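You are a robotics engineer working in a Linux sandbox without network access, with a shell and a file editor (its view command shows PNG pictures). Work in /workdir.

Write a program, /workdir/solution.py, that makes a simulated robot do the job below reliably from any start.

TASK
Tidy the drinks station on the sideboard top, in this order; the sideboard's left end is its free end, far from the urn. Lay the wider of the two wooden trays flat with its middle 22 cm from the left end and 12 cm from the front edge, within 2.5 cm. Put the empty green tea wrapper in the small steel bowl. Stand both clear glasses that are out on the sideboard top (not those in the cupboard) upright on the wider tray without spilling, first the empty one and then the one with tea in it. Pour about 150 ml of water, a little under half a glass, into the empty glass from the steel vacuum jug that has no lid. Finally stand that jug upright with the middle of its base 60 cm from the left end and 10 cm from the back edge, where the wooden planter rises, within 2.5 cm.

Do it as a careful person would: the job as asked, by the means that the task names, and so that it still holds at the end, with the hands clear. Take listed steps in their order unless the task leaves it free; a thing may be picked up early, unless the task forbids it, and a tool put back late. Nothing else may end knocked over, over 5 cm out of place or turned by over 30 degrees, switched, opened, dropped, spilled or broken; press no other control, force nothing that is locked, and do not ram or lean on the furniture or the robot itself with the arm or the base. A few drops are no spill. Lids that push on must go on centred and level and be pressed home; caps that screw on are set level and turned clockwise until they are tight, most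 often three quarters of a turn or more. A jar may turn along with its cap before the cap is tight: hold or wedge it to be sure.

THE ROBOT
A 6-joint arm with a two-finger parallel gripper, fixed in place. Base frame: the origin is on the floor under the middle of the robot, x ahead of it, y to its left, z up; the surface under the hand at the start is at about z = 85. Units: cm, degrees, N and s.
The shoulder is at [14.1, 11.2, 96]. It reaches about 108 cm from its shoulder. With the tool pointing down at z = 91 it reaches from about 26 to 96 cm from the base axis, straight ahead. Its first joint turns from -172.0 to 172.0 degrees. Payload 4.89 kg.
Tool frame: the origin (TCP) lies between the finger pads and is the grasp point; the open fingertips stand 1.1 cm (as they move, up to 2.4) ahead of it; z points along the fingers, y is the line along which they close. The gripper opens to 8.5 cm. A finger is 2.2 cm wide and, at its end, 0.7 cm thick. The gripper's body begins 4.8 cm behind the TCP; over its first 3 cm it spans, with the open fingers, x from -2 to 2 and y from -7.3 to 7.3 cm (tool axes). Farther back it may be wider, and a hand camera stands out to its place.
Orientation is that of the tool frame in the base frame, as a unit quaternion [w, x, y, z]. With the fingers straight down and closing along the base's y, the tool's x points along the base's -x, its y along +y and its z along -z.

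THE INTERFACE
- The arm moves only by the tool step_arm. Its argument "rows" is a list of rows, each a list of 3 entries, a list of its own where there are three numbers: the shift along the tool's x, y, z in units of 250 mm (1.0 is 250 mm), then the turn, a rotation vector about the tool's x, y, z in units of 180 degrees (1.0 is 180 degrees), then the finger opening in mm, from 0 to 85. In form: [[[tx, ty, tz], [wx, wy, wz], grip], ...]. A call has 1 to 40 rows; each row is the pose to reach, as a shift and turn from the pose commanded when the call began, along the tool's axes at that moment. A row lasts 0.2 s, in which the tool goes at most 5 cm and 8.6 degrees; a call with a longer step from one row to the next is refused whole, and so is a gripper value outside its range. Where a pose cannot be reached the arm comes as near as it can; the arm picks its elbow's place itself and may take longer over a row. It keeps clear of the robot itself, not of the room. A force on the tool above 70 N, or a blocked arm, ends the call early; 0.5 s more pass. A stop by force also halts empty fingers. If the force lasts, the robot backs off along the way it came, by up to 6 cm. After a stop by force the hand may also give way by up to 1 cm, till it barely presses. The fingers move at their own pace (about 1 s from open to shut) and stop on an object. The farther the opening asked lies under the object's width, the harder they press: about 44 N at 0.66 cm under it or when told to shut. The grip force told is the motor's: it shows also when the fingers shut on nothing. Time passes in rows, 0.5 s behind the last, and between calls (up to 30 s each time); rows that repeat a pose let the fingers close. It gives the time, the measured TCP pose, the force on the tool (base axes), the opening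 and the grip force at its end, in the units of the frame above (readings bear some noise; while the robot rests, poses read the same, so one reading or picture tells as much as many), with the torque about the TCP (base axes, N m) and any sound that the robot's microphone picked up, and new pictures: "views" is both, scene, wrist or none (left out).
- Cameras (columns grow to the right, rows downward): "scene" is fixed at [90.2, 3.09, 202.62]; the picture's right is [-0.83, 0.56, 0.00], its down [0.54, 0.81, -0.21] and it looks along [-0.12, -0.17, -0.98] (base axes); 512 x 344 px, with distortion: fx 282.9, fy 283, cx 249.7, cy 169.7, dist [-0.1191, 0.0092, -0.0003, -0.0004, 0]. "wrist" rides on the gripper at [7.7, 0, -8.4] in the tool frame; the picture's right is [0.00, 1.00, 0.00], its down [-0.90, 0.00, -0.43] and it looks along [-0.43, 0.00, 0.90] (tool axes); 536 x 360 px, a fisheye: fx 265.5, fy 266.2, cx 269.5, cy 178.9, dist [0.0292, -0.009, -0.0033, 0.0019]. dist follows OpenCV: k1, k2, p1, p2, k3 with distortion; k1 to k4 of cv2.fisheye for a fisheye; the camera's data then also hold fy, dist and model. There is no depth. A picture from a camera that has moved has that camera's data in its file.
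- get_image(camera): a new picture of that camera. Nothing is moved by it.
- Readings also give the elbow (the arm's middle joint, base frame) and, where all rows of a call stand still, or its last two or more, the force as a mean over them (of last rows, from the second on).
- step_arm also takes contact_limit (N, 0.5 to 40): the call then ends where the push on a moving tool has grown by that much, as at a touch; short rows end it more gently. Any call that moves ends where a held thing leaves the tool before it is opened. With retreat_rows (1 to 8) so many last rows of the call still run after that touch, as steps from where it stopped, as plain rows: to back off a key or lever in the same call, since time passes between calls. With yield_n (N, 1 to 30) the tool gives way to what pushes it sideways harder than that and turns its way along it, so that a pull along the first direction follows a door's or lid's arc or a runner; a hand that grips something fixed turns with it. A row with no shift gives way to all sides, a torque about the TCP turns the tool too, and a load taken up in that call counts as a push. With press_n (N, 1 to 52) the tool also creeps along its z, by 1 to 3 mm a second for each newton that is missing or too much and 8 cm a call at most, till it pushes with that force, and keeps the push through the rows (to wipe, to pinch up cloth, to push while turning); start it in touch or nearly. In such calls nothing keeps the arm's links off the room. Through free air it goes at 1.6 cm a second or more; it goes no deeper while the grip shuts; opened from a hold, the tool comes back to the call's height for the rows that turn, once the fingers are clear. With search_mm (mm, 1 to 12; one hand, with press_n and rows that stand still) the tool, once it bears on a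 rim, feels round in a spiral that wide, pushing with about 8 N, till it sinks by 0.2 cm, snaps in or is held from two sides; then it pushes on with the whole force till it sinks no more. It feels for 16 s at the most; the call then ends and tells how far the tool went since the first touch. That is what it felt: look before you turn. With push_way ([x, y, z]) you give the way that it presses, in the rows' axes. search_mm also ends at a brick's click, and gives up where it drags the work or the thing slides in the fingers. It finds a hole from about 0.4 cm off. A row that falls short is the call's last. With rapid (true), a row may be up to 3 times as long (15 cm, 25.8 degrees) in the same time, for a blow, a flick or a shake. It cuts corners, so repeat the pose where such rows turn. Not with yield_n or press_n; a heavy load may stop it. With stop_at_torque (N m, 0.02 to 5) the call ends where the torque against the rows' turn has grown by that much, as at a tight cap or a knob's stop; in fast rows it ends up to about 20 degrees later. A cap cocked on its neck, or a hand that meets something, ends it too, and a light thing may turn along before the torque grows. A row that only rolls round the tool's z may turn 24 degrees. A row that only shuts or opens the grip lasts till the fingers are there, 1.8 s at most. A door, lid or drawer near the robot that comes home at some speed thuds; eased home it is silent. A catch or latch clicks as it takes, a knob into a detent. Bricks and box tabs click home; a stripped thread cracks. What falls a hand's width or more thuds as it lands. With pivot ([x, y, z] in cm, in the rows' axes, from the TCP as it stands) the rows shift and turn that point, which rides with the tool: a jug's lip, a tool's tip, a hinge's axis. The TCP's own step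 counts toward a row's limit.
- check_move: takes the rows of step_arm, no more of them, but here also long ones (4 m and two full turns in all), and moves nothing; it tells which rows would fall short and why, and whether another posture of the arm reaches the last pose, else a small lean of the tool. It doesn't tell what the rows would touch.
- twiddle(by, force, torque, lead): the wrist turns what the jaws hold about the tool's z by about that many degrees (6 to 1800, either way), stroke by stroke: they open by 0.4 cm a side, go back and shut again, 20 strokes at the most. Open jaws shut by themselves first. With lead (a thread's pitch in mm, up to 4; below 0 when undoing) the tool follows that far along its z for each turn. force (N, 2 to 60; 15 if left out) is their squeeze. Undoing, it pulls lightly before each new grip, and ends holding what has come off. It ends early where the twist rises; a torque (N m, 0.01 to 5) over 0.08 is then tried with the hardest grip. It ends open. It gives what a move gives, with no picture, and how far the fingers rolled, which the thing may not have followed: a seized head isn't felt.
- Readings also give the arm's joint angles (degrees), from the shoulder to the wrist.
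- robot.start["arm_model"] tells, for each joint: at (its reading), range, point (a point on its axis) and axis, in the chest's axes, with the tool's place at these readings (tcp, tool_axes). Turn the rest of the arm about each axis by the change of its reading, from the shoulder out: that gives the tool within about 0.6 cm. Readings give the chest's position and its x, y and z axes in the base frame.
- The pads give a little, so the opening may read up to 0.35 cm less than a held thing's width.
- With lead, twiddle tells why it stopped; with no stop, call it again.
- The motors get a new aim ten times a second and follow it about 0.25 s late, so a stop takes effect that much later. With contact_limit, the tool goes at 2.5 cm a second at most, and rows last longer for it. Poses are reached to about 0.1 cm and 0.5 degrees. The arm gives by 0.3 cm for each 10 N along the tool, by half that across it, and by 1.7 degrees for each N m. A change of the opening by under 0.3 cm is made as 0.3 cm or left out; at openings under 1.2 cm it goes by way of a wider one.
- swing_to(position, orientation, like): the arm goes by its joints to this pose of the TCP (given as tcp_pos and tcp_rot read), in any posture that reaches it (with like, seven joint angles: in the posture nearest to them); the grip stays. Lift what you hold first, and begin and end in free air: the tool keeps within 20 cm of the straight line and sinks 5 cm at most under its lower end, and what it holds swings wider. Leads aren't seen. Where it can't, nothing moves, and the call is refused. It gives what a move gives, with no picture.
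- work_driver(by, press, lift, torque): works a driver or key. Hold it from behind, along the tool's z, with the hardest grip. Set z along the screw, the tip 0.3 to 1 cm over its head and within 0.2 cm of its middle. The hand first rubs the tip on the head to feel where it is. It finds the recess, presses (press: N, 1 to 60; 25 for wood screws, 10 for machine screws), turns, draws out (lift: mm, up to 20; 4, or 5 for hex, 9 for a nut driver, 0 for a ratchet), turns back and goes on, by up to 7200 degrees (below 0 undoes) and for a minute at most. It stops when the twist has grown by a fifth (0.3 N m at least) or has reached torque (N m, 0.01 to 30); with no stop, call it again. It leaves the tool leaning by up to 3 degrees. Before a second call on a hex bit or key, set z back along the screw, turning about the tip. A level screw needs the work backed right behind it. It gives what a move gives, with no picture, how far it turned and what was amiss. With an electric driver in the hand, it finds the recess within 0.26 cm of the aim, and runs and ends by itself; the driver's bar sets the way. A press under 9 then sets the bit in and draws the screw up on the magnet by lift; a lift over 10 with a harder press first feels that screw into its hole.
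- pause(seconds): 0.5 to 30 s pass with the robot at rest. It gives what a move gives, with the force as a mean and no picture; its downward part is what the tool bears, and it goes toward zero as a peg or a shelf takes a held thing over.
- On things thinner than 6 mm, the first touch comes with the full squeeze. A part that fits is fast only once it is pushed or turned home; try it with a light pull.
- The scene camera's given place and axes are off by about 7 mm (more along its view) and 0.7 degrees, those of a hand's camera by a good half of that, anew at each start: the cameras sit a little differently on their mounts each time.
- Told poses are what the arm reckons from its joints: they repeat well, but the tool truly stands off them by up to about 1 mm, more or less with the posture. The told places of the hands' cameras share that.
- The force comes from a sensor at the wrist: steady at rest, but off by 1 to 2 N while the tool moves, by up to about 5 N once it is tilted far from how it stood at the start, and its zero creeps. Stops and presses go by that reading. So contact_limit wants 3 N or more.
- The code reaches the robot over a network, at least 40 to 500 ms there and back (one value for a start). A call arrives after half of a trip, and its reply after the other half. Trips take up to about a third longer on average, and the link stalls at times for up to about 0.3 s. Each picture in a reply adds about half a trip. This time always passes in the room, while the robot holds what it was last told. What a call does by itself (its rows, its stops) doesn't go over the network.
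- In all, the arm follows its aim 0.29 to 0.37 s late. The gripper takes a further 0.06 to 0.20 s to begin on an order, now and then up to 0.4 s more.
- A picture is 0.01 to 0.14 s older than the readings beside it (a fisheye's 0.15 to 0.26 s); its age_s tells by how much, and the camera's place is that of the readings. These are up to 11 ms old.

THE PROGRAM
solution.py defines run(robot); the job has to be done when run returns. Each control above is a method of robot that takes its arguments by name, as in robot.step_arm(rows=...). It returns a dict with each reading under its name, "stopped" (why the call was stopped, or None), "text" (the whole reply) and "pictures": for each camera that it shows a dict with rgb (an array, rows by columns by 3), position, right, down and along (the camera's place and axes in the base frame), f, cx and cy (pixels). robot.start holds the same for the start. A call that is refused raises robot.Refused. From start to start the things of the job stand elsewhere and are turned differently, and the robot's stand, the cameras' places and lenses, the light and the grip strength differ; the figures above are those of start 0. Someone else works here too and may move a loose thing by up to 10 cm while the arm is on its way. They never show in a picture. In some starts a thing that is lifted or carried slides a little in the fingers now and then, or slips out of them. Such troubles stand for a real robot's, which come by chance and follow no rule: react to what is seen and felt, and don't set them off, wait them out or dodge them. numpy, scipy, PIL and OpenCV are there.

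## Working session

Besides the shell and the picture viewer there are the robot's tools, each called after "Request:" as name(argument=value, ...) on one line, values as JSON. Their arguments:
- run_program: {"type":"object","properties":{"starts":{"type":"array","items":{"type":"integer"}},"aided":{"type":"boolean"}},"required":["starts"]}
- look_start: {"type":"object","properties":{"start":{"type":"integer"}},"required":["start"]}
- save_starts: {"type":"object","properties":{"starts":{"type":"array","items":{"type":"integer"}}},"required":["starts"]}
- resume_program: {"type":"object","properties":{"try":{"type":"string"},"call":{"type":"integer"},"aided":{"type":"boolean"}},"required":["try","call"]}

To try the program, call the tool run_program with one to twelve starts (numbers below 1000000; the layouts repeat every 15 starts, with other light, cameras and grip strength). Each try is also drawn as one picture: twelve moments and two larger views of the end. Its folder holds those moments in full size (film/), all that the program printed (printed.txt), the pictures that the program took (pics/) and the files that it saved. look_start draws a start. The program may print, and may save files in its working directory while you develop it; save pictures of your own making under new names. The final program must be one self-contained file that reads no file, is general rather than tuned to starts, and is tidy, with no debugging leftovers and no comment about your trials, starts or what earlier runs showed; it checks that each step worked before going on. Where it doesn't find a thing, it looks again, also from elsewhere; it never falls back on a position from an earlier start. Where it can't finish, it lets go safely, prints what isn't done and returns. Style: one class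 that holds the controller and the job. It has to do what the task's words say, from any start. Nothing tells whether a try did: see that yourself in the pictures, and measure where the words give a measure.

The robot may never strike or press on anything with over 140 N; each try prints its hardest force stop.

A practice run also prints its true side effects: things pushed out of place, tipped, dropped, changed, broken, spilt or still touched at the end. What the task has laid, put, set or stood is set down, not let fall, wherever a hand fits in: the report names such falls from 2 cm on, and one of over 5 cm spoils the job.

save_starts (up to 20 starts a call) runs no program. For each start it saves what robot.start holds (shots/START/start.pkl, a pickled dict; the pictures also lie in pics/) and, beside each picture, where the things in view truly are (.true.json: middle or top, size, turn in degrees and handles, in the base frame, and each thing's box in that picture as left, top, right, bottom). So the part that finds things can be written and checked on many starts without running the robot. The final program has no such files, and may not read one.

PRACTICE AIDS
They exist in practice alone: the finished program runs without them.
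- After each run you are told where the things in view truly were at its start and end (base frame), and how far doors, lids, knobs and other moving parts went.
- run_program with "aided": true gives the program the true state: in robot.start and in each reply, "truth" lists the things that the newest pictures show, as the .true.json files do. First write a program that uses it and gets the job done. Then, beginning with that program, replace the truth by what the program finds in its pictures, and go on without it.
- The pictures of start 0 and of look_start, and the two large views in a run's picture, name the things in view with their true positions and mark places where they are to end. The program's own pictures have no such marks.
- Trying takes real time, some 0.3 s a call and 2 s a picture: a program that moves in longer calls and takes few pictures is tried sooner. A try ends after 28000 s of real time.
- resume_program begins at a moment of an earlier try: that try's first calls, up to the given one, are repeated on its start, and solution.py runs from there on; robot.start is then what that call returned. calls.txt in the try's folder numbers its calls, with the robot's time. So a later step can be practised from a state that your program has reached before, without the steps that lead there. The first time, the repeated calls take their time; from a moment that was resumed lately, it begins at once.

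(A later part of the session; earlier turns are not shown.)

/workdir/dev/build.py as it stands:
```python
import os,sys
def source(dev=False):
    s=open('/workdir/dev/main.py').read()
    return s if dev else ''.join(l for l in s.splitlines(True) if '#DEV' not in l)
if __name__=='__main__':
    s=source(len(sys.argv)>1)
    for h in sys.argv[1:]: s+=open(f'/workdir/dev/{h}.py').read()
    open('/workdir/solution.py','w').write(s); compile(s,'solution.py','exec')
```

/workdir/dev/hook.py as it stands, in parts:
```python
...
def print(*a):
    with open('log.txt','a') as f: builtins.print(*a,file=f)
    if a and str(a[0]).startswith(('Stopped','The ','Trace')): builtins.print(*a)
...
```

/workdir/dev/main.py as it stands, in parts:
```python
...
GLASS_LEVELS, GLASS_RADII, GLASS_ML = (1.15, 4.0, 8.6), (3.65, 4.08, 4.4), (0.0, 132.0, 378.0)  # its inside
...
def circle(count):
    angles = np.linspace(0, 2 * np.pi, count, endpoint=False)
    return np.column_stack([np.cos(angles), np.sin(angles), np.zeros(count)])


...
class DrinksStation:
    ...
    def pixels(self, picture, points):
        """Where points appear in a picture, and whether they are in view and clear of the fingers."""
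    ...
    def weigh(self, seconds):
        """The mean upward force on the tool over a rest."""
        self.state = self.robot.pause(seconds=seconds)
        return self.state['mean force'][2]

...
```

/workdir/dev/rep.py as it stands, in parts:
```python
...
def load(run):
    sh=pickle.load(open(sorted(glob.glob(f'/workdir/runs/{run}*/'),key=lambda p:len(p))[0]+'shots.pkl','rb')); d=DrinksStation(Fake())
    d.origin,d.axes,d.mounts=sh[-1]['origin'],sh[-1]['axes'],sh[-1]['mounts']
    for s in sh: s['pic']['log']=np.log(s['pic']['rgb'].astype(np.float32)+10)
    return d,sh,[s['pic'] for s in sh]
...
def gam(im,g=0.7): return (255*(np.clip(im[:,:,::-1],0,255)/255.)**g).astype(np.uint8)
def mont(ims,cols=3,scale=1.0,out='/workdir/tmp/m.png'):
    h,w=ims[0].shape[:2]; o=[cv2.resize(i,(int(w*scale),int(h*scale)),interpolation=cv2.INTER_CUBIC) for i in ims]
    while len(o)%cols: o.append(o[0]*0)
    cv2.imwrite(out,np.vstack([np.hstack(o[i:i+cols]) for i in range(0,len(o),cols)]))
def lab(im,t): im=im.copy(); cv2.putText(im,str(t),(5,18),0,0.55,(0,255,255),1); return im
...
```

Request:
run_program(starts=[14,28,21,15,29,30,31,32,33,34,35,37], aided=true)

```text
start 14: the program ran to its end; ended at 202 s after 146 calls; force stops 0; side effects: none; picture: runs/023_start14/film.png
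truly, at the start (base frame, cm): wide wooden tray middle [77.0, 1.0, 85.9], turned -163.0 degrees; sideboard top top [68.9, -62.5, 85.0], turned -90.0 degrees; empty tea wrapper middle [43.7, -50.3, 86.1], its own corners [[40.6, -49.0, 86.1], [41.4, -54.1, 86.0], [48.3, -52.4, 86.0], [46.6, -45.9, 86.2]], 100% lying open; steel bowl middle [49.4, -12.8, 87.6], turned -84.0 degrees; glass middle [76.5, -41.2, 89.3], turned 162.0 degrees; glass middle [75.0, -24.0, 89.3], turned -90.0 degrees; open vacuum jug middle [97.0, 27.7, 99.9], turned 167.0 degrees; jug row's left end top [98.0, -24.5, 85.0], turned -90.0 degrees; torn wrapper scrap middle [49.4, -12.8, 85.5], its own corners [[48.1, -12.8, 85.6], [49.5, -14.5, 85.4], [49.8, -13.1, 85.5], [50.2, -11.1, 85.5]], 100% lying open
truly, at the end (base frame, cm): wide wooden tray middle [44.1, 14.1, 85.9], turned -104.0 degrees; sideboard top top [68.9, -62.5, 85.0], turned -90.0 degrees; empty tea wrapper middle [43.7, -50.3, 86.1], its own corners [[40.6, -49.0, 86.1], [41.4, -54.1, 86.0], [48.3, -52.4, 86.0], [46.6, -45.9, 86.2]], 100% lying open; steel bowl middle [49.4, -12.8, 87.6], turned -84.0 degrees; glass middle [76.5, -41.2, 89.3], turned 162.0 degrees; glass middle [75.0, -24.0, 89.3], turned -90.0 degrees; open vacuum jug middle [97.0, 27.7, 99.9], turned 167.0 degrees; jug row's left end top [98.0, -24.5, 85.0], turned -90.0 degrees; torn wrapper scrap middle [49.4, -12.8, 85.5], its own corners [[48.1, -12.8, 85.6], [49.5, -14.5, 85.4], [49.8, -13.1, 85.5], [50.2, -11.1, 85.5]], 100% lying open
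truly, parts that move: far left sideboard drawer slides from 0 (shut) to 320 (open) mm: 0 at the start, 0 to 0 on the way, 0 at the end; middle left sideboard drawer slides from 0 (shut) to 320 (open) mm: 0 at the start, 0 to 0 on the way, 0 at the end; tea jug lid turns from 0 (shut) to 78 (open) degrees: -0 at the start, -0 to -0 on the way, -0 at the end; water jug lid turns from 0 (shut) to 78 (open) degrees: -0 at the start, -0 to -0 on the way, -0 at the end
Stopped: the tray does not come to its place. Not done: laying the wide tray; putting the wrapper in the bowl; standing the empty glass on the tray; standing the tea glass on the tray; pouring the water; standing the jug in its place; the last check

start 28: the program ran to its end; ended at 243 s after 152 calls; force stops 0; side effects: none; picture: runs/023_start28/film.png
truly, at the start (base frame, cm): wide wooden tray middle [90.4, 4.2, 85.9], turned -163.0 degrees; sideboard top top [68.9, -62.5, 85.0], turned -90.0 degrees; empty tea wrapper middle [43.7, -50.3, 86.1], its own corners [[40.7, -49.0, 86.1], [41.4, -54.1, 86.0], [48.3, -52.4, 86.0], [46.6, -45.9, 86.2]], 100% lying open; steel bowl middle [53.7, -25.6, 87.6], turned 57.0 degrees; glass middle [84.8, -42.4, 89.3], turned -90.0 degrees; glass middle [79.5, -27.6, 89.3], turned -99.0 degrees; open vacuum jug middle [97.0, 27.7, 99.9], turned 167.0 degrees; jug row's left end top [98.0, -24.5, 85.0], turned -90.0 degrees
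truly, at the end (base frame, cm): wide wooden tray middle [44.3, 13.9, 85.9], turned -91.0 degrees; sideboard top top [68.9, -62.5, 85.0], turned -90.0 degrees; empty tea wrapper middle [44.0, -50.0, 87.7], its own corners [[41.6, -50.7, 86.9], [40.8, -51.3, 86.8], [47.6, -49.4, 86.1], [46.8, -47.8, 86.1]], 23% lying open; steel bowl middle [53.7, -25.6, 87.6], turned 57.0 degrees; glass middle [84.8, -42.4, 89.3], turned -90.0 degrees; glass middle [79.5, -27.6, 89.3], turned -99.0 degrees; open vacuum jug middle [97.0, 27.7, 99.9], turned 167.0 degrees; jug row's left end top [98.0, -24.5, 85.0], turned -90.0 degrees; tea jug lid middle [99.2, -39.3, 115.0], turned to -0.0 degrees (shut 0.0, open 78.0); water jug lid middle [99.2, -55.2, 115.0], turned to -0.0 degrees (shut 0.0, open 78.0); vacuum tea jug middle [97.4, -37.9, 100.3], turned 143.0 degrees; vacuum water jug middle [97.6, -53.6, 100.3], turned 134.0 degrees; narrow wooden tray middle [44.0, -50.0, 85.9], turned -90.0 degrees; torn wrapper scrap middle [53.6, -25.6, 85.5], its own corners [[54.7, -26.4, 85.6], [54.7, -24.3, 85.4], [53.6, -25.1, 85.5], [52.0, -26.4, 85.5]], 100% lying open
truly, parts that move: far left sideboard drawer slides from 0 (shut) to 320 (open) mm: 0 at the start, 0 to 0 on the way, 0 at the end; middle left sideboard drawer slides from 0 (shut) to 320 (open) mm: 0 at the start, 0 to 0 on the way, 0 at the end; tea jug lid turns from 0 (shut) to 78 (open) degrees: -0 at the start, -0 to -0 on the way, -0 at the end; water jug lid turns from 0 (shut) to 78 (open) degrees: -0 at the start, -0 to -0 on the way, -0 at the end
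Stopped: no clear view of the wrapper. Not done: putting the wrapper in the bowl; standing the empty glass on the tray; standing the tea glass on the tray; pouring the water; standing the jug in its place; the last check

start 21: the program ran to its end; ended at 505 s after 272 calls; force stops 0; side effects: none; picture: runs/023_start21/film.png
truly, at the start (base frame, cm): wide wooden tray middle [83.6, 8.2, 85.9], turned -163.0 degrees; sideboard top top [68.9, -57.5, 85.0], turned -90.0 degrees; empty tea wrapper middle [43.7, -45.3, 86.1], its own corners [[40.6, -44.0, 86.1], [41.4, -49.1, 86.0], [48.3, -47.4, 86.0], [46.6, -40.9, 86.2]], 100% lying open; steel bowl middle [54.3, -18.8, 87.6], turned -79.0 degrees; glass middle [78.6, -35.9, 89.3], turned 169.0 degrees; glass middle [69.9, -17.7, 89.3], turned 0.0 degrees; open vacuum jug middle [97.0, 32.7, 99.9], turned 167.0 degrees; jug row's left end top [98.0, -19.5, 85.0], turned -90.0 degrees; narrow wooden tray middle [44.0, -45.0, 85.9], turned -90.0 degrees; torn wrapper scrap middle [54.3, -18.7, 85.5], its own corners [[53.1, -18.9, 85.6], [54.5, -20.4, 85.4], [54.7, -19.1, 85.5], [55.0, -17.1, 85.5]], 100% lying open
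truly, at the end (base frame, cm): wide wooden tray middle [44.4, 18.8, 85.9], turned -92.0 degrees; sideboard top top [68.9, -57.5, 85.0], turned -90.0 degrees; empty tea wrapper middle [54.1, -19.1, 87.2], its own corners [[51.6, -18.7, 86.5], [51.0, -19.9, 85.7], [58.0, -18.9, 85.8], [56.1, -16.5, 87.5]], 38% lying open; steel bowl middle [54.3, -18.8, 87.6], turned -79.0 degrees; glass middle [44.3, 26.0, 90.1], turned -156.0 degrees; glass middle [44.4, 12.5, 90.1], turned 23.0 degrees; open vacuum jug middle [96.9, -16.8, 99.9], turned 63.0 degrees
truly, parts that move: far left sideboard drawer slides from 0 (shut) to 320 (open) mm: 0 at the start, 0 to 0 on the way, 0 at the end; tea jug lid turns from 0 (shut) to 78 (open) degrees: -0 at the start, -0 to -0 on the way, -0 at the end; water jug lid turns from 0 (shut) to 78 (open) degrees: -0 at the start, -0 to -0 on the way, -0 at the end
Stopped: the jug without a lid is not found. Not done: pouring the water; standing the jug in its place; the last check

start 15: the program ran to its end; ended at 286 s after 138 calls; force stops 0; side effects: none; picture: runs/023_start15/film.png
truly, at the start (base frame, cm): wide wooden tray middle [90.0, -1.3, 85.9], turned -163.0 degrees; sideboard top top [73.9, -67.5, 85.0], turned -90.0 degrees; empty tea wrapper middle [48.7, -55.3, 86.1], its own corners [[45.6, -54.0, 86.1], [46.4, -59.1, 86.0], [53.3, -57.4, 86.0], [51.6, -50.9, 86.2]], 100% lying open; steel bowl middle [51.5, -22.2, 87.6], turned -49.0 degrees; glass middle [82.0, -49.1, 89.3], turned 9.0 degrees; glass middle [76.0, -26.2, 89.3], turned -41.0 degrees; open vacuum jug middle [102.0, 22.7, 99.9], turned 167.0 degrees; jug row's left end top [103.0, -29.5, 85.0], turned -90.0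 degrees
truly, at the end (base frame, cm): wide wooden tray middle [49.3, 8.9, 85.9], turned -95.0 degrees; sideboard top top [73.9, -67.5, 85.0], turned -90.0 degrees; empty tea wrapper middle [48.8, -55.2, 87.5], its own corners [[46.4, -55.4, 86.7], [45.7, -56.2, 86.2], [52.6, -54.8, 85.9], [51.8, -53.1, 86.1]], 21% lying open; steel bowl middle [51.5, -22.2, 87.6], turned -49.0 degrees; glass middle [82.0, -49.1, 89.3], turned 9.0 degrees; glass middle [76.0, -26.2, 89.3], turned -41.0 degrees; open vacuum jug middle [102.0, 22.7, 99.9], turned 167.0 degrees; jug row's left end top [103.0, -29.5, 85.0], turned -90.0 degrees; tea jug lid middle [104.2, -44.3, 115.0], turned to -0.0 degrees (shut 0.0, open 78.0); water jug lid middle [104.2, -60.2, 115.0], turned to -0.0 degrees (shut 0.0, open 78.0); vacuum tea jug middle [102.4, -42.9, 100.3], turned 143.0 degrees; vacuum water jug middle [102.6, -58.6, 100.3], turned 134.0 degrees; narrow wooden tray middle [49.0, -55.0, 85.9], turned -90.0 degrees
truly, parts that move: far left sideboard drawer slides from 0 (shut) to 320 (open) mm: 0 at the start, 0 to 0 on the way, 0 at the end; middle left sideboard drawer slides from 0 (shut) to 320 (open) mm: 0 at the start, 0 to 0 on the way, 0 at the end; tea jug lid turns from 0 (shut) to 78 (open) degrees: -0 at the start, -0 to -0 on the way, -0 at the end; water jug lid turns from 0 (shut) to 78 (open) degrees: -0 at the start, -0 to -0 on the way, -0 at the end
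Stopped: no clear view of the wrapper. Not done: putting the wrapper in the bowl; standing the empty glass on the tray; standing the tea glass on the tray; pouring the water; standing the jug in its place; the last check

start 29: the program ran to its end; ended at 226 s after 146 calls; force stops 0; side effects: none; picture: runs/023_start29/film.png
truly, at the start (base frame, cm): wide wooden tray middle [77.0, 1.0, 85.9], turned -163.0 degrees; sideboard top top [68.9, -62.5, 85.0], turned -90.0 degrees; empty tea wrapper middle [43.7, -50.3, 86.1], its own corners [[40.6, -49.0, 86.1], [41.4, -54.1, 86.0], [48.3, -52.4, 86.0], [46.6, -45.9, 86.2]], 100% lying open; steel bowl middle [49.4, -12.8, 87.6], turned -84.0 degrees; glass middle [76.5, -41.2, 89.3], turned 162.0 degrees; glass middle [75.0, -24.0, 89.3], turned -90.0 degrees; open vacuum jug middle [97.0, 27.7, 99.9], turned 167.0 degrees; jug row's left end top [98.0, -24.5, 85.0], turned -90.0 degrees; torn wrapper scrap middle [49.4, -12.8, 85.5], its own corners [[48.1, -12.8, 85.6], [49.5, -14.5, 85.4], [49.8, -13.1, 85.5], [50.2, -11.1, 85.5]], 100% lying open
truly, at the end (base frame, cm): wide wooden tray middle [44.1, 14.0, 85.9], turned -104.0 degrees; sideboard top top [68.9, -62.5, 85.0], turned -90.0 degrees; empty tea wrapper middle [43.7, -50.3, 86.1], its own corners [[40.6, -49.0, 86.1], [41.4, -54.1, 86.0], [48.3, -52.4, 86.0], [46.6, -45.9, 86.2]], 100% lying open; steel bowl middle [49.4, -12.8, 87.6], turned -84.0 degrees; glass middle [76.5, -41.2, 89.3], turned 162.0 degrees; glass middle [75.0, -24.0, 89.3], turned -90.0 degrees; open vacuum jug middle [97.0, 27.7, 99.9], turned 167.0 degrees; jug row's left end top [98.0, -24.5, 85.0], turned -90.0 degrees; torn wrapper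 scrap middle [49.4, -12.8, 85.5], its own corners [[48.1, -12.8, 85.6], [49.5, -14.5, 85.4], [49.8, -13.1, 85.5], [50.2, -11.1, 85.5]], 100% lying open
truly, parts that move: far left sideboard drawer slides from 0 (shut) to 320 (open) mm: 0 at the start, 0 to 0 on the way, 0 at the end; middle left sideboard drawer slides from 0 (shut) to 320 (open) mm: 0 at the start, 0 to 0 on the way, 0 at the end; tea jug lid turns from 0 (shut) to 78 (open) degrees: -0 at the start, -0 to -0 on the way, -0 at the end; water jug lid turns from 0 (shut) to 78 (open) degrees: -0 at the start, -0 to -0 on the way, -0 at the end
Stopped: the tray does not come to its place. Not done: laying the wide tray; putting the wrapper in the bowl; standing the empty glass on the tray; standing the tea glass on the tray; pouring the water; standing the jug in its place; the last check

start 30: the program ran to its end; ended at 1231 s after 667 calls; force stops 0; side effects: none; picture: runs/023_start30/film.png
truly, at the start (base frame, cm): wide wooden tray middle [90.0, -1.3, 85.9], turned -163.0 degrees; sideboard top top [73.9, -67.5, 85.0], turned -90.0 degrees; empty tea wrapper middle [48.7, -55.3, 86.1], its own corners [[45.6, -54.0, 86.1], [46.4, -59.1, 86.0], [53.3, -57.4, 86.0], [51.6, -50.9, 86.2]], 100% lying open; steel bowl middle [51.5, -22.2, 87.6], turned -49.0 degrees; glass middle [82.0, -49.1, 89.3], turned 9.0 degrees; glass middle [76.0, -26.2, 89.3], turned -41.0 degrees; open vacuum jug middle [102.0, 22.7, 99.9], turned 167.0 degrees; jug row's left end top [103.0, -29.5, 85.0], turned -90.0 degrees; torn wrapper scrap middle [51.5, -22.1, 85.5], its own corners [[50.5, -23.0, 85.6], [52.5, -23.5, 85.4], [52.0, -22.2, 85.5], [51.2, -20.4, 85.5]], 100%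 lying open
truly, at the end (base frame, cm): wide wooden tray middle [49.3, 8.8, 85.9], turned -94.0 degrees; sideboard top top [73.9, -67.5, 85.0], turned -90.0 degrees; empty tea wrapper middle [51.6, -22.4, 86.9], its own corners [[50.0, -22.1, 87.5], [48.8, -23.0, 85.6], [52.2, -24.6, 85.6], [52.9, -21.0, 87.5]], 31% lying open; steel bowl middle [51.5, -22.2, 87.6], turned -49.0 degrees; glass middle [50.1, 15.7, 90.1], turned 41.0 degrees; glass middle [49.2, 2.1, 90.1], turned -25.0 degrees; open vacuum jug middle [101.7, -26.8, 99.9], turned 82.0 degrees
truly, parts that move: far left sideboard drawer slides from 0 (shut) to 320 (open) mm: 0 at the start, 0 to 0 on the way, 0 at the end; middle left sideboard drawer slides from 0 (shut) to 320 (open) mm: 0 at the start, 0 to 0 on the way, 0 at the end; tea jug lid turns from 0 (shut) to 78 (open) degrees: -0 at the start, -0 to -0 on the way, -0 at the end; water jug lid turns from 0 (shut) to 78 (open) degrees: -0 at the start, -0 to -0 on the way, -0 at the end
The glass holds about 136 ml of water.
The drinks station is tidy.

start 31: the program ran to its end; ended at 1058 s after 597 calls; force stops 0; side effects: none; picture: runs/023_start31/film.png
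truly, at the start (base frame, cm): wide wooden tray middle [89.7, 4.6, 85.9], turned -163.0 degrees; sideboard top top [68.9, -62.5, 85.0], turned -90.0 degrees; empty tea wrapper middle [43.7, -50.3, 86.1], its own corners [[40.6, -49.0, 86.1], [41.4, -54.1, 86.0], [48.3, -52.4, 86.0], [46.6, -45.9, 86.2]], 100% lying open; steel bowl middle [57.9, -16.9, 87.6], turned -12.0 degrees; glass middle [77.6, -42.3, 89.3], turned -82.0 degrees; glass middle [75.0, -24.0, 89.3], turned -90.0 degrees; open vacuum jug middle [97.0, 27.7, 99.9], turned 167.0 degrees; jug row's left end top [98.0, -24.5, 85.0], turned -90.0 degrees; narrow wooden tray middle [44.0, -50.0, 85.9], turned -90.0 degrees; torn wrapper scrap middle [57.8, -16.9, 85.5], its own corners [[57.5, -18.1, 85.6], [59.5, -17.3, 85.4], [58.3, -16.6, 85.5], [56.5, -15.6, 85.5]], 100% lying open
truly, at the end (base frame, cm): wide wooden tray middle [44.1, 13.4, 85.9], turned -84.0 degrees; sideboard top top [68.9, -62.5, 85.0], turned -90.0 degrees; empty tea wrapper middle [57.7, -15.4, 86.4], its own corners [[55.6, -15.0, 85.8], [55.3, -17.7, 85.6], [59.6, -17.2, 89.1], [58.8, -14.4, 85.4]], 51% lying open; steel bowl middle [57.9, -16.9, 87.6], turned -12.0 degrees; glass middle [43.6, 20.2, 90.1], turned -45.0 degrees; glass middle [45.5, 6.6, 90.1], turned -78.0 degrees; open vacuum jug middle [96.2, -22.2, 99.9], turned 73.0 degrees
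truly, parts that move: tea jug lid turns from 0 (shut) to 78 (open) degrees: -0 at the start, -0 to -0 on the way, -0 at the end; water jug lid turns from 0 (shut) to 78 (open) degrees: -0 at the start, -0 to -0 on the way, -0 at the end; far left sideboard drawer slides from 0 (shut) to 320 (open) mm: 0 at the start, 0 to 0 on the way, 0 at the end
solution.py:1187: RuntimeWarning: invalid value encountered in arccos
  print(self.tt(),tag,len(self.shots)-1,b,'hd %.0f tilt %.1f m %.2f w %.2f'%(np.degrees(np.arctan2(-o[0,1],o[1,1])),np.degrees(np.arccos(o[2,2])),m,self.state['grip_width']),e)
The glass holds about 146 ml of water.
The drinks station is tidy.

start 32: the program ran to its end; ended at 701 s after 445 calls; force stops 0; side effects: none; picture: runs/023_start32/film.png
truly, at the start (base frame, cm): wide wooden tray middle [83.6, 3.3, 85.9], turned -163.0 degrees; sideboard top top [68.9, -62.5, 85.0], turned -90.0 degrees; empty tea wrapper middle [43.7, -50.3, 86.1], its own corners [[40.7, -49.0, 86.1], [41.4, -54.1, 86.0], [48.3, -52.4, 86.0], [46.6, -45.9, 86.2]], 100% lying open; steel bowl middle [61.8, -26.9, 87.6], turned -30.0 degrees; glass middle [84.8, -42.4, 89.3], turned -90.0 degrees; glass middle [79.0, -23.9, 89.3], turned 165.0 degrees; open vacuum jug middle [97.0, 27.7, 99.9], turned 167.0 degrees; jug row's left end top [98.0, -24.5, 85.0], turned -90.0 degrees
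truly, at the end (base frame, cm): wide wooden tray middle [44.4, 14.0, 85.9], turned -94.0 degrees; sideboard top top [68.9, -62.5, 85.0], turned -90.0 degrees; empty tea wrapper middle [61.6, -26.8, 87.1], its own corners [[59.3, -26.7, 86.1], [58.4, -27.7, 85.7], [65.5, -27.1, 85.8], [64.5, -24.7, 86.4]], 35% lying open; steel bowl middle [61.8, -26.9, 87.6], turned -30.0 degrees; glass middle [44.8, 21.0, 90.1], turned -53.0 degrees; glass middle [45.1, 7.2, 90.1], turned 174.0 degrees; open vacuum jug middle [96.3, -21.8, 99.9], turned 86.0 degrees
truly, parts that move: far left sideboard drawer slides from 0 (shut) to 320 (open) mm: 0 at the start, 0 to 0 on the way, 0 at the end; middle left sideboard drawer slides from 0 (shut) to 320 (open) mm: 0 at the start, 0 to 0 on the way, 0 at the end; tea jug lid turns from 0 (shut) to 78 (open) degrees: -0 at the start, -0 to -0 on the way, -0 at the end; water jug lid turns from 0 (shut) to 78 (open) degrees: -0 at the start, -0 to -0 on the way, -0 at the end
solution.py:1187: RuntimeWarning: invalid value encountered in arccos
  print(self.tt(),tag,len(self.shots)-1,b,'hd %.0f tilt %.1f m %.2f w %.2f'%(np.degrees(np.arctan2(-o[0,1],o[1,1])),np.degrees(np.arccos(o[2,2])),m,self.state['grip_width']),e)
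The glass holds about 174 ml of water.
The drinks station is tidy.

start 33: the program ran to its end; ended at 304 s after 183 calls; force stops 0; side effects: none; picture: runs/023_start33/film.png
truly, at the start (base frame, cm): wide wooden tray middle [85.8, 4.1, 85.9], turned -163.0 degrees; sideboard top top [68.9, -62.5, 85.0], turned -90.0 degrees; empty tea wrapper middle [43.7, -50.3, 86.1], its own corners [[40.7, -49.0, 86.1], [41.4, -54.1, 86.0], [48.3, -52.4, 86.0], [46.6, -45.9, 86.2]], 100% lying open; steel bowl middle [46.4, -21.9, 87.6], turned 177.0 degrees; glass middle [77.9, -52.8, 89.3], turned -101.0 degrees; glass middle [71.8, -22.0, 89.3], turned 7.0 degrees; open vacuum jug middle [97.0, 27.7, 99.9], turned 167.0 degrees; jug row's left end top [98.0, -24.5, 85.0], turned -90.0 degrees; torn wrapper scrap middle [46.5, -21.9, 85.5], its own corners [[46.6, -20.7, 85.6], [44.8, -21.7, 85.4], [46.0, -22.3, 85.5], [47.9, -23.0, 85.5]], 100% lying open; narrow wooden tray middle [44.0, -50.0, 85.9], turned -90.0 degrees
truly, at the end (base frame, cm): wide wooden tray middle [44.0, 13.8, 85.9], turned -94.0 degrees; sideboard top top [68.9, -62.5, 85.0], turned -90.0 degrees; empty tea wrapper middle [44.8, -22.0, 86.9], its own corners [[42.7, -21.9, 86.2], [43.6, -24.5, 86.2], [48.8, -22.4, 86.9], [46.3, -21.5, 85.4]], 37% lying open; steel bowl middle [46.4, -21.9, 87.6], turned 177.0 degrees; glass middle [44.5, 20.7, 90.1], turned -65.0 degrees; glass middle [44.1, 7.3, 90.1], turned 26.0 degrees; open vacuum jug middle [97.0, 27.7, 99.9], turned 167.0 degrees; jug row's left end top [98.0, -24.5, 85.0], turned -90.0 degrees
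truly, parts that move: far left sideboard drawer slides from 0 (shut) to 320 (open) mm: 0 at the start, 0 to 0 on the way, 0 at the end; middle left sideboard drawer slides from 0 (shut) to 320 (open) mm: 0 at the start, 0 to 0 on the way, 0 at the end; tea jug lid turns from 0 (shut) to 78 (open) degrees: -0 at the start, -0 to -0 on the way, -0 at the end; water jug lid turns from 0 (shut) to 78 (open) degrees: -0 at the start, -0 to -0 on the way, -0 at the end
Stopped: the jug without a lid is not found. Not done: pouring the water; standing the jug in its place; the last check

start 34: the program ran to its end; ended at 689 s after 427 calls; force stops 0; side effects: none; picture: runs/023_start34/film.png
truly, at the start (base frame, cm): wide wooden tray middle [85.0, 8.5, 85.9], turned -163.0 degrees; sideboard top top [68.9, -57.5, 85.0], turned -90.0 degrees; empty tea wrapper middle [43.7, -45.3, 86.1], its own corners [[40.6, -44.0, 86.1], [41.4, -49.1, 86.0], [48.3, -47.4, 86.0], [46.6, -40.9, 86.2]], 100% lying open; steel bowl middle [51.0, -18.5, 87.6], turned 13.0 degrees; glass middle [77.9, -41.2, 89.3], turned 173.0 degrees; glass middle [68.9, -16.7, 89.3], turned -61.0 degrees; open vacuum jug middle [97.0, 32.7, 99.9], turned 167.0 degrees; jug row's left end top [98.0, -19.5, 85.0], turned -90.0 degrees; torn wrapper scrap middle [50.9, -18.5, 85.5], its own corners [[51.2, -19.7, 85.6], [52.6, -18.2, 85.4], [51.2, -18.0, 85.5], [49.2, -17.9, 85.5]], 100% lying open
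truly, at the end (base frame, cm): wide wooden tray middle [44.4, 19.2, 85.9], turned -95.0 degrees; sideboard top top [68.9, -57.5, 85.0], turned -90.0 degrees; empty tea wrapper middle [49.8, -19.1, 86.7], its own corners [[47.7, -19.4, 87.5], [48.9, -21.5, 85.8], [53.0, -18.5, 85.4], [49.8, -17.3, 86.3]], 31% lying open; steel bowl middle [51.0, -18.5, 87.6], turned 13.0 degrees; glass middle [45.2, 26.0, 90.1], turned -151.0 degrees; glass middle [43.4, 12.6, 90.1], turned -36.0 degrees; open vacuum jug middle [96.3, -16.8, 99.9], turned 83.0 degrees
truly, parts that move: far left sideboard drawer slides from 0 (shut) to 320 (open) mm: 0 at the start, 0 to 0 on the way, 0 at the end; middle left sideboard drawer slides from 0 (shut) to 320 (open) mm: 0 at the start, 0 to 0 on the way, 0 at the end; tea jug lid turns from 0 (shut) to 78 (open) degrees: -0 at the start, -0 to -0 on the way, -0 at the end; water jug lid turns from 0 (shut) to 78 (open) degrees: -0 at the start, -0 to -0 on the way, -0 at the end
solution.py:1187: RuntimeWarning: invalid value encountered in arccos
  print(self.tt(),tag,len(self.shots)-1,b,'hd %.0f tilt %.1f m %.2f w %.2f'%(np.degrees(np.arctan2(-o[0,1],o[1,1])),np.degrees(np.arccos(o[2,2])),m,self.state['grip_width']),e)
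The glass holds about 187 ml of water.
The drinks station is tidy.

start 35: the program ran to its end; ended at 174 s after 91 calls; force stops 0; side effects: none; picture: runs/023_start35/film.png
truly, at the start (base frame, cm): wide wooden tray middle [88.5, 8.8, 85.9], turned -163.0 degrees; sideboard top top [73.9, -57.5, 85.0], turned -90.0 degrees; empty tea wrapper middle [48.7, -45.3, 86.1], its own corners [[45.6, -44.0, 86.1], [46.4, -49.1, 86.0], [53.3, -47.4, 86.0], [51.6, -40.9, 86.2]], 100% lying open; steel bowl middle [54.3, -5.5, 87.6], turned 85.0 degrees; glass middle [82.4, -45.0, 89.3], turned -127.0 degrees; glass middle [80.0, -19.0, 89.3], turned -90.0 degrees; open vacuum jug middle [102.0, 32.7, 99.9], turned 167.0 degrees; jug row's left end top [103.0, -19.5, 85.0], turned -90.0 degrees; torn wrapper scrap middle [54.3, -5.6, 85.5], its own corners [[55.5, -5.7, 85.6], [54.5, -3.9, 85.4], [53.9, -5.1, 85.5], [53.2, -7.0, 85.5]], 100% lying open
truly, at the end (base frame, cm): wide wooden tray middle [49.8, 18.8, 85.9], turned -94.0 degrees; sideboard top top [73.9, -57.5, 85.0], turned -90.0 degrees; empty tea wrapper middle [49.0, -44.0, 86.9], its own corners [[47.0, -43.6, 87.0], [46.6, -45.9, 86.5], [50.7, -46.3, 87.6], [50.3, -42.5, 85.8]], 45% lying open; steel bowl middle [54.3, -5.5, 87.6], turned 85.0 degrees; glass middle [82.4, -45.0, 89.3], turned -127.0 degrees; glass middle [80.0, -19.0, 89.3], turned -90.0 degrees; open vacuum jug middle [102.0, 32.7, 99.9], turned 167.0 degrees; jug row's left end top [103.0, -19.5, 85.0], turned -90.0 degrees
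truly, parts that move: far left sideboard drawer slides from 0 (shut) to 320 (open) mm: 0 at the start, 0 to 0 on the way, 0 at the end; middle left sideboard drawer slides from 0 (shut) to 320 (open) mm: 0 at the start, 0 to 0 on the way, 0 at the end; tea jug lid turns from 0 (shut) to 78 (open) degrees: -0 at the start, -0 to -0 on the way, -0 at the end; water jug lid turns from 0 (shut) to 78 (open) degrees: -0 at the start, -0 to -0 on the way, -0 at the end
Stopped: not found: wrapper. Not done: putting the wrapper in the bowl; standing the empty glass on the tray; standing the tea glass on the tray; pouring the water; standing the jug in its place; the last check

start 37: the program ran to its end; ended at 784 s after 406 calls; force stops 0; side effects: none; picture: runs/023_start37/film.png
truly, at the start (base frame, cm): wide wooden tray middle [83.8, 2.4, 85.9], turned -163.0 degrees; sideboard top top [68.9, -62.5, 85.0], turned -90.0 degrees; empty tea wrapper middle [43.7, -50.3, 86.1], its own corners [[40.6, -49.0, 86.1], [41.4, -54.1, 86.0], [48.3, -52.4, 86.0], [46.6, -45.9, 86.2]], 100% lying open; steel bowl middle [48.1, -25.9, 87.6], turned -62.0 degrees; glass middle [77.4, -42.6, 89.3], turned 62.0 degrees; glass middle [75.0, -24.0, 89.3], turned -90.0 degrees; open vacuum jug middle [97.0, 27.7, 99.9], turned 167.0 degrees; jug row's left end top [98.0, -24.5, 85.0], turned -90.0 degrees; torn wrapper scrap middle [48.1, -25.8, 85.5], its own corners [[47.0, -26.4, 85.6], [48.8, -27.4, 85.4], [48.6, -26.0, 85.5], [48.2, -24.0, 85.5]], 100% lying open; narrow wooden tray middle [44.0, -50.0, 85.9], turned -90.0 degrees
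truly, at the end (base frame, cm): wide wooden tray middle [43.9, 13.7, 85.9], turned -92.0 degrees; sideboard top top [68.9, -62.5, 85.0], turned -90.0 degrees; empty tea wrapper middle [48.0, -26.4, 87.0], its own corners [[46.4, -25.5, 87.2], [45.2, -26.6, 85.5], [49.1, -28.5, 85.4], [49.7, -25.1, 88.1]], 35% lying open; steel bowl middle [48.1, -25.9, 87.6], turned -62.0 degrees; glass middle [44.0, 20.4, 90.1], turned 101.0 degrees; glass middle [43.7, 7.2, 90.1], turned -63.0 degrees; open vacuum jug middle [95.8, -22.8, 99.9], turned 95.0 degrees
truly, parts that move: far left sideboard drawer slides from 0 (shut) to 320 (open) mm: 0 at the start, 0 to 0 on the way, 0 at the end; middle left sideboard drawer slides from 0 (shut) to 320 (open) mm: 0 at the start, 0 to 0 on the way, 0 at the end; tea jug lid turns from 0 (shut) to 78 (open) degrees: -0 at the start, -0 to -0 on the way, -0 at the end; water jug lid turns from 0 (shut) to 78 (open) degrees: -0 at the start, -0 to -0 on the way, -0 at the end
The glass holds about 140 ml of water.
The drinks station is tidy.
```

```bash
cd /workdir && python dev/sum.py 023_start21 023_start30 023_start31 023_start32 023_start33 023_start34 023_start37 | cut -c1-260 | grep -v "^Stopped"
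```

```text
== 023_start21 end  504.8
  42.4 see wrapper 6 5 [ 12.36 -86.04] 14 err 0.70
 358.6 NOT THERE empty glass 64
 369.5    stop [35.46 -4.88 21.13] w 2.07 F [-0.6, 1.0, -9.0] stopped in row 11: the force on the tool ch
 373.5    stop [36.51 -5.43 21.3 ] w 2.07 F [-0.9, 0.3, -7.8] stopped in row 3: the force on the tool cha
 471.7    stop [ 68.2  -50.63  18.53] w 2.24 F [-0.7, 1.2, -7.0] stopped in row 11: the force on the tool
   W11.79 | W11.82 low 1.4 2.0 1.1 2.2 1.5 1.5 0.9
== 023_start30 end 1231.2
 106.6    stop [ 12.28 -85.76   3.22] w 0.56 F [0.1, 0.3, 0.1] stopped in row 3: the held thing left the 
 655.1    stop [ 66.2  -50.82  18.77] w 1.58 F [2.1, 0.4, -8.8] stopped in row 10: the force on the tool 
 780.4    stop [ 67.16 -46.22  21.78] w 2.05 F [3.8, 3.7, 0.4] stopped in row 13: the force on the tool c
 786.4    stop [ 68.13 -45.26  19.69] w 1.75 F [2.9, 1.0, -8.8] stopped in row 8: the force on the tool c
1180.3    stop [ 65.31 -49.28  19.15] w 1.52 F [3.0, 0.2, -6.1] stopped in row 9: the force on the tool c
   W11.33 | 90.2/90:111+4/s => 91.2 | 90.8/90:46+5/s => 149.6 | W10.55 | W10.50 | 91.0/91:39+3/s => 34.3 | SEEN 136 low 3.6 1.6 1.3 2.5 1.2 0.3 3.5 3.3 0.8 1.0 2.0 1.3 0.9
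== 023_start31 end 1058.0
  63.0 see wide tray 12 2 [ 57.14 -31.27] 16 err 0.92
 189.5 see empty glass 28 3 [ 11.79 -15.34] 0 err 0.13 TILT 3
 719.8    stop [34.64 -4.34 24.58] w 1.63 F [1.6, 1.7, -2.8] stopped in row 4: the force on the tool chan
 728.2    stop [35.62 -9.83 27.05] w 1.63 F [1.0, 1.2, -4.7] stopped in row 9: the force on the tool chan
 784.7    stop [36.44  3.11 22.82] w 2.48 F [1.2, 1.2, -2.9] stopped in row 4: the force on the tool chan
 791.5    stop [36.48  6.02 20.17] w 2.11 F [1.3, 1.4, -7.0] stopped in row 10: the force on the tool cha
 891.9    stop [ 56.52 -24.07  22.11] w 1.85 F [0.7, 1.8, -6.8] stopped in row 6: the force on the tool c
 898.1    stop [ 57.25 -22.86  20.28] w 1.81 F [2.1, 1.6, -7.1] stopped in row 11: the force on the tool 
 991.2    stop [ 68.51 -50.34  18.44] w 1.96 F [2.2, 1.3, -3.5] stopped in row 11: the force on the tool 
   W11.25 | 100.5/91:104+5/s => 76.6 | 109.3/92:56+7/s => 144.2 | W10.42 | W9.87 | W9.50 | SEEN 146 low 1.9 1.4 2.1 2.1 3.1 2.0 2.5 1.4 0.8
== 023_start32 end  700.8
 640.7    stop [ 64.76 -49.47  18.91] w 1.55 F [0.1, -0.3, -4.1] stopped in row 9: the force on the tool 
   W11.05 | 91.0/91:96+8/s => 97.5 | 92.0/92:40+6/s => 131.7 | 92.5/92:29+5/s => 180.7 | SEEN 174 low 2.6 1.2 1.3 2.5 1.5 0.6
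== 023_start33 end  304.4
 101.7    stop [ 12.38 -85.83   3.21] w 0.61 F [0.0, -0.7, -0.2] stopped in row 12: the held thing left t
 136.6 see wrapper 25 5 [ 13.87 -86.3 ] 0 err 1.24
 144.2 see wrapper 31 1 [ 15.08 -85.71] -45 err 2.37
 145.3 see wrapper 32 1 [ 14.94 -85.66] -45 err 2.23
 229.2 see empty glass 44 3 [ 12.89 -14.95] 0 err 0.02 TILT 5
    low 
== 023_start34 end  688.6
  90.2    stop [ 12.49 -85.84   3.29] w 0.56 F [0.2, 0.5, -0.3] stopped in row 12: the held thing left th
 128.0 see wrapper 20 5 [ 13.75 -86.15] 0 err 1.10
 136.1 see wrapper 26 1 [ 14.86 -85.71] -45 err 2.15
 627.5    stop [ 65.47 -49.16  18.7 ] w 1.6 F [-2.0, 0.0, -7.9] stopped in row 9: the force on the tool c
   W11.60 | 91.6/92:106+2/s => 110.9 | 92.1/93:28+5/s => 141.5 | SEEN 187 low 2.5 1.8 0.8 2.5 1.5 0.7
== 023_start37 end  784.2
 694.8 TRACK 99 [ 65.06 -62.56   4.42] hd -86 tilt 8.4 m 1.32 w 1.51 errC [ 0.33 -0.42  2.43] true tilt 1 low 1.3
 698.4    stop [ 64.32 -49.52  19.07] w 1.48 F [-1.5, -0.2, -7.4] stopped in row 5: the force on the tool
 703.4    stop [ 64.89 -50.88  19.99] w 1.48 F [-1.2, -0.9, -4.8] stopped in row 4: the force on the tool
 732.0 SEEJUG MISSED 0.63577217
 743.0 SEEJUG 105 [ 64.43 -60.69  -0.  ] hd 61 tilt 0.0 m 1.12 w 8.52 errC [-0.81 -4.18 -0.  ] true tilt 0 low 0.0
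   W11.10 | 90.9/90:103+4/s => 115.1 | 91.9/91:31+0/s => 155.7 | SEEN 140 low 4.1 1.4 1.5 2.4 1.3
```

```bash
cd /workdir && python - <<'E'
import numpy as np
np.set_printoptions(precision=0,suppress=True,linewidth=200)
for st in (21,30,31,32,34,37):
    W=np.loadtxt(f'runs/023_start{st}/weigh.txt'); k=(abs(W[:,3]-56)<3)&(W[:,1]==0.5); W=W[k]
    print(st)
    for g in range(0,len(W),16):
        w=W[g:g+16]; f=102*w[:,2]
        if g==0: f0=f.mean()
        lever=0.14*w[:,10:13]; tq=(w[:,4:7]+np.cross(lever,w[:,7:10]))@np.array([np.cos(np.radians(-95)),np.sin(np.radians(-95)),0])*1000
        if g==0: t0=tq.mean()
        print('  t%.0f F %.0f sd %.0f (57: %.0f, 55: %.0f) slope %.2f | T %.0f sd %.0f (%.0f %.0f)'%(w[0,0],f.mean()-f0,f.std(),f[::2].mean()-f0,f[1::2].mean()-f0,np.polyfit(w[:,0],f,1)[0],tq.mean()-t0,tq.std(),tq[::2].mean()-t0,tq[1::2].mean()-t0))
E
```

```text
21
  t325 F 0 sd 24 (57: 16, 55: -16) slope -0.45 | T 0 sd 12 (-5 5)
30
  t356 F 0 sd 25 (57: 11, 55: -11) slope 0.68 | T 0 sd 10 (-5 5)
  t476 F 91 sd 19 (57: 95, 55: 88) slope 0.73 | T 46 sd 10 (45 47)
  t559 F 150 sd 18 (57: 159, 55: 140) slope 0.22 | T 102 sd 12 (94 110)
  t913 F 135 sd 23 (57: 148, 55: 123) slope -0.37 | T 77 sd 9 (79 75)
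  t1084 F 170 sd 14 (57: 170, 55: 169) slope -0.09 | T 116 sd 11 (113 119)
31
  t345 F 0 sd 34 (57: 9, 55: -9) slope -0.14 | T 0 sd 11 (-3 3)
  t514 F 77 sd 42 (57: 76, 55: 77) slope 2.19 | T 56 sd 22 (46 67)
  t671 F 144 sd 26 (57: 142, 55: 147) slope -0.20 | T 73 sd 7 (72 74)
32
  t316 F 0 sd 30 (57: 7, 55: -7) slope 0.00 | T 0 sd 14 (-4 4)
  t403 F 98 sd 25 (57: 102, 55: 94) slope -0.70 | T 111 sd 18 (111 111)
  t479 F 132 sd 45 (57: 160, 55: 103) slope 0.21 | T 156 sd 18 (148 164)
  t556 F 181 sd 52 (57: 184, 55: 177) slope 2.02 | T 179 sd 14 (179 178)
34
  t366 F 0 sd 19 (57: 12, 55: -12) slope -0.76 | T 0 sd 14 (-7 7)
  t469 F 111 sd 21 (57: 120, 55: 102) slope 1.06 | T 136 sd 12 (130 143)
  t546 F 142 sd 31 (57: 153, 55: 130) slope 0.04 | T 183 sd 13 (181 185)
37
  t385 F 0 sd 25 (57: 7, 55: -7) slope -0.14 | T 0 sd 14 (-3 3)
  t500 F 115 sd 26 (57: 113, 55: 117) slope 0.20 | T 93 sd 14 (85 100)
  t608 F 156 sd 29 (57: 164, 55: 147) slope 0.94 | T 127 sd 12 (123 130)
```

```bash
cd /workdir && grep -H EDGE runs/023*/log.txt | cut -c10-; python - <<'E'
exec(open('dev/rep.py').read().split("if __name__=='__main__':\n    d,")[0])
import re
ims=[]
for st in (30,31,32,34,37):
    d,sh,P=load(f'023_start{st}'); L=open(f'runs/023_start{st}/log.txt').read()
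    for m in re.finditer(r'EDGE \S+ (\d+)',L):
        i=int(m[1]); g=np.r_[np.array(re.findall(r'see empty glass \d+ 3 \[(.*?)\]',L[:m.start()])[-1].split(),float),0.75]
        uv,_=d.pixels(P[i],g[None]+4*Z); u,v=uv[0].astype(int)
        im=cv2.resize(gam(P[i]['rgb'])[v-70:v+70,u-60:u+60],None,fx=2.2,fy=2.2,interpolation=cv2.INTER_CUBIC)
        for ml in (100,150,200):
            lv=np.interp(ml,GLASS_ML,GLASS_LEVELS); q,_=d.pixels(P[i],g+circle(60)[[38,45,52]]*np.interp(lv,GLASS_LEVELS,GLASS_RADII)+lv*Z)
            for a in q: cv2.circle(im,(int((a[0]-u+60.5)*2.2),int((a[1]-v+70.5)*2.2)),1,(0,0,255),-1)
        ims.append(lab(im,st))
mont(ims,6)
E
```

```text
start30/log.txt: 721.8 EDGE 0.062 108
start30/log.txt:1228.4 EDGE 0.053 178
start31/log.txt:1055.2 EDGE 0.063 165
start32/log.txt: 698.3 EDGE 0.055 117
start34/log.txt: 686.2 EDGE 0.053 118
start37/log.txt: 781.2 EDGE 0.068 112
```

View /workdir/tmp/m.png

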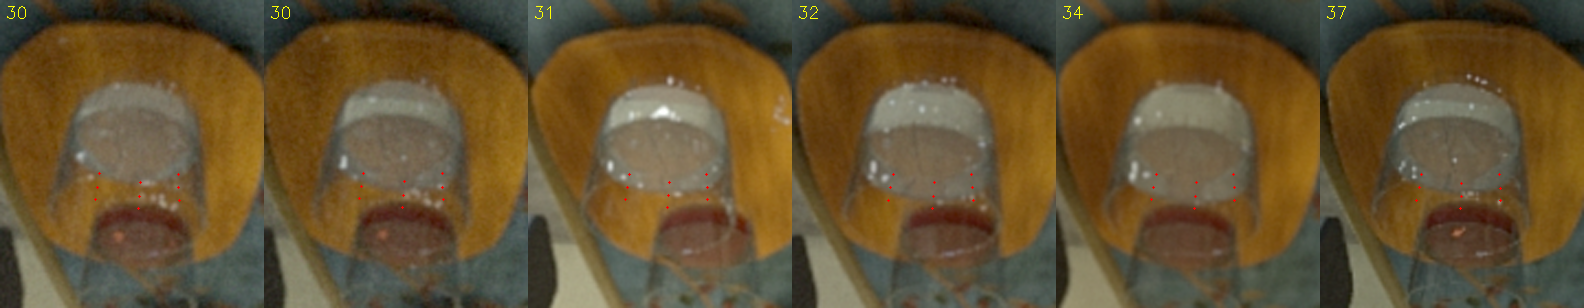

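```bash
cd /workdir && grep "TRACK\|shut 1\|HEFT\|stop.* w [12]" runs/023_start31/log.txt | sed 's/errC.*true/true/; s/stopped in.*//; s/low.*//' | awk 'NR<=12 || NR%3==0' | cut -c1-100 | head -34; echo; grep "see wide" runs/023_start29/log.txt | cut -c1-60 | sed -n '2,9p;20,22p'
```

```text
 300.9 shut 1.52 26.2
 305.1 TRACK 54 [63.18 -8.94  2.83] hd -17 tilt 12.2 m 1.42 w 1.85 true tilt 9 
 321.1 TRACK 56 [ 34.01 -11.26   3.27] hd -96 tilt 11.5 m 1.33 w 1.96 true tilt 11 
 340.9 TRACK 58 [14.77 12.9   6.72] hd -94 tilt 45.2 m 1.38 w 1.52 true tilt 44 
 384.7 TRACK 60 [13.71 14.48  8.55] hd -95 tilt 55.7 m 1.25 w 1.52 true tilt 54 
 390.7 TRACK 63 [14.75 15.89 11.89] hd -97 tilt 78.4 m 1.36 w 1.63 true tilt 77 
 397.1 TRACK 65 [15.09 16.27 11.33] hd -97 tilt 78.4 m 1.37 w 1.63 true tilt 78 
 405.2 TRACK 67 [15.37 16.72 11.25] hd -95 tilt 78.8 m 1.40 w 1.66 true tilt 78 
 413.4 TRACK 69 [14.78 16.49 11.69] hd -96 tilt 79.9 m 1.44 w 1.66 true tilt 80 
 421.4 TRACK 71 [15.39 16.39 12.02] hd -97 tilt 80.2 m 1.37 w 1.66 true tilt 81 
 429.5 TRACK 73 [15.69 16.66 12.41] hd -95 tilt 81.9 m 1.42 w 1.70 true tilt 82 
 437.7 TRACK 75 [15.19 16.33 13.11] hd -97 tilt 82.5 m 1.45 w 1.70 true tilt 82 
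 462.0 TRACK 81 [15.07 16.08 15.06] hd -96 tilt 86.1 m 1.46 w 1.78 true tilt 86 
 488.3 TRACK 87 [14.99 16.04 16.7 ] hd -96 tilt 89.6 m 1.48 w 1.81 true tilt 89 
 553.6 HEFT 76.6
 567.6 TRACK 98 [15.32 16.45 13.11] hd -98 tilt 82.1 m 1.50 w 1.85 true tilt 82 
 591.7 TRACK 104 [16.27 16.36 13.98] hd -96 tilt 84.7 m 1.51 w 1.85 true tilt 84 
 616.3 TRACK 110 [15.72 16.09 15.4 ] hd -97 tilt 87.2 m 1.50 w 1.85 true tilt 87 
 641.1 TRACK 116 [15.7  16.08 16.54] hd -95 tilt 89.6 m 1.46 w 1.89 true tilt 89 
 711.1 HEFT 144.2
 777.5 shut 1.52 25.5
 791.5    stop [36.48  6.02 20.17] w 2.11 F [1.3, 1.4, -7.0] 
 891.9    stop [ 56.52 -24.07  22.11] w 1.85 F [0.7, 1.8, -6.8] 
 957.0 TRACK 147 [ 52.7  -30.2    3.88] hd -119 tilt 6.9 m 1.31 w 1.70 true tilt 6 
 980.5 TRACK 153 [ 64.97 -59.73   1.91] hd -97 tilt 2.8 m 1.37 w 1.89 true tilt 1 

  49.7 see wide tray 11 1 [ 45.42 -34.58] 18 err 0.17
  56.2 see wide tray 12 2 [ 45.39 -34.65] 17 err 0.12
  70.3 see wide tray 14 1 [ 20.59 -25.38] 39 err 0.07
  76.8 see wide tray 15 2 [ 20.92 -25.31] 40 err 0.38
  90.0 see wide tray 17 1 [ 14.53 -21.9 ] 67 err 0.17
  92.3 see wide tray 18 1 [ 14.48 -21.84] 67 err 0.15
  98.8 see wide tray 19 2 [ 14.41 -21.82] 67 err 0.13
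 109.3 see wide tray 21 1 [ 13.18 -21.81] 75 err 0.07
 199.2 see wide tray 37 2 [ 12.45 -21.65] 76 err 0.09
 209.4 see wide tray 39 1 [ 12.48 -21.69] 75 err 0.12
 215.8 see wide tray 40 2 [ 12.43 -21.68] 76 err 0.08
```

```bash
cd /workdir && python - <<'E'
exec(open('dev/rep.py').read().split("if __name__=='__main__':\n    d,")[0])
import re
A=[];B=[]
for run,ml in (('023_start30',136),('023_start34',187),('023_start37',140),('020_start19',196),('023_start32',174),('020_start21',135)):
    d,sh,P=load(run); L=open(f'runs/{run}/log.txt').read()
    g=np.r_[np.array(re.findall(r'see empty glass \d+ 3 \[(.*?)\]',L)[-1].split(),float),0.75]
    S=[i for i,s in enumerate(sh) if s['pic']['camera']=='scene']
    before=[i for i in S if sh[i]['holding']=='jug' and sh[i]['pos'][1]>8][0]; after=S[-1]
    uv,_=d.pixels(P[after],g[None]+4*Z); u,v=uv[0].astype(int)
    for out,i in ((A,before),(B,after)):
        out.append(lab(cv2.resize(gam(P[i]['rgb'])[v-20:v+20,u-20:u+20],None,fx=6,fy=6,interpolation=cv2.INTER_CUBIC),ml))
mont(A+B,6)
E
```

```text
(no output)
```

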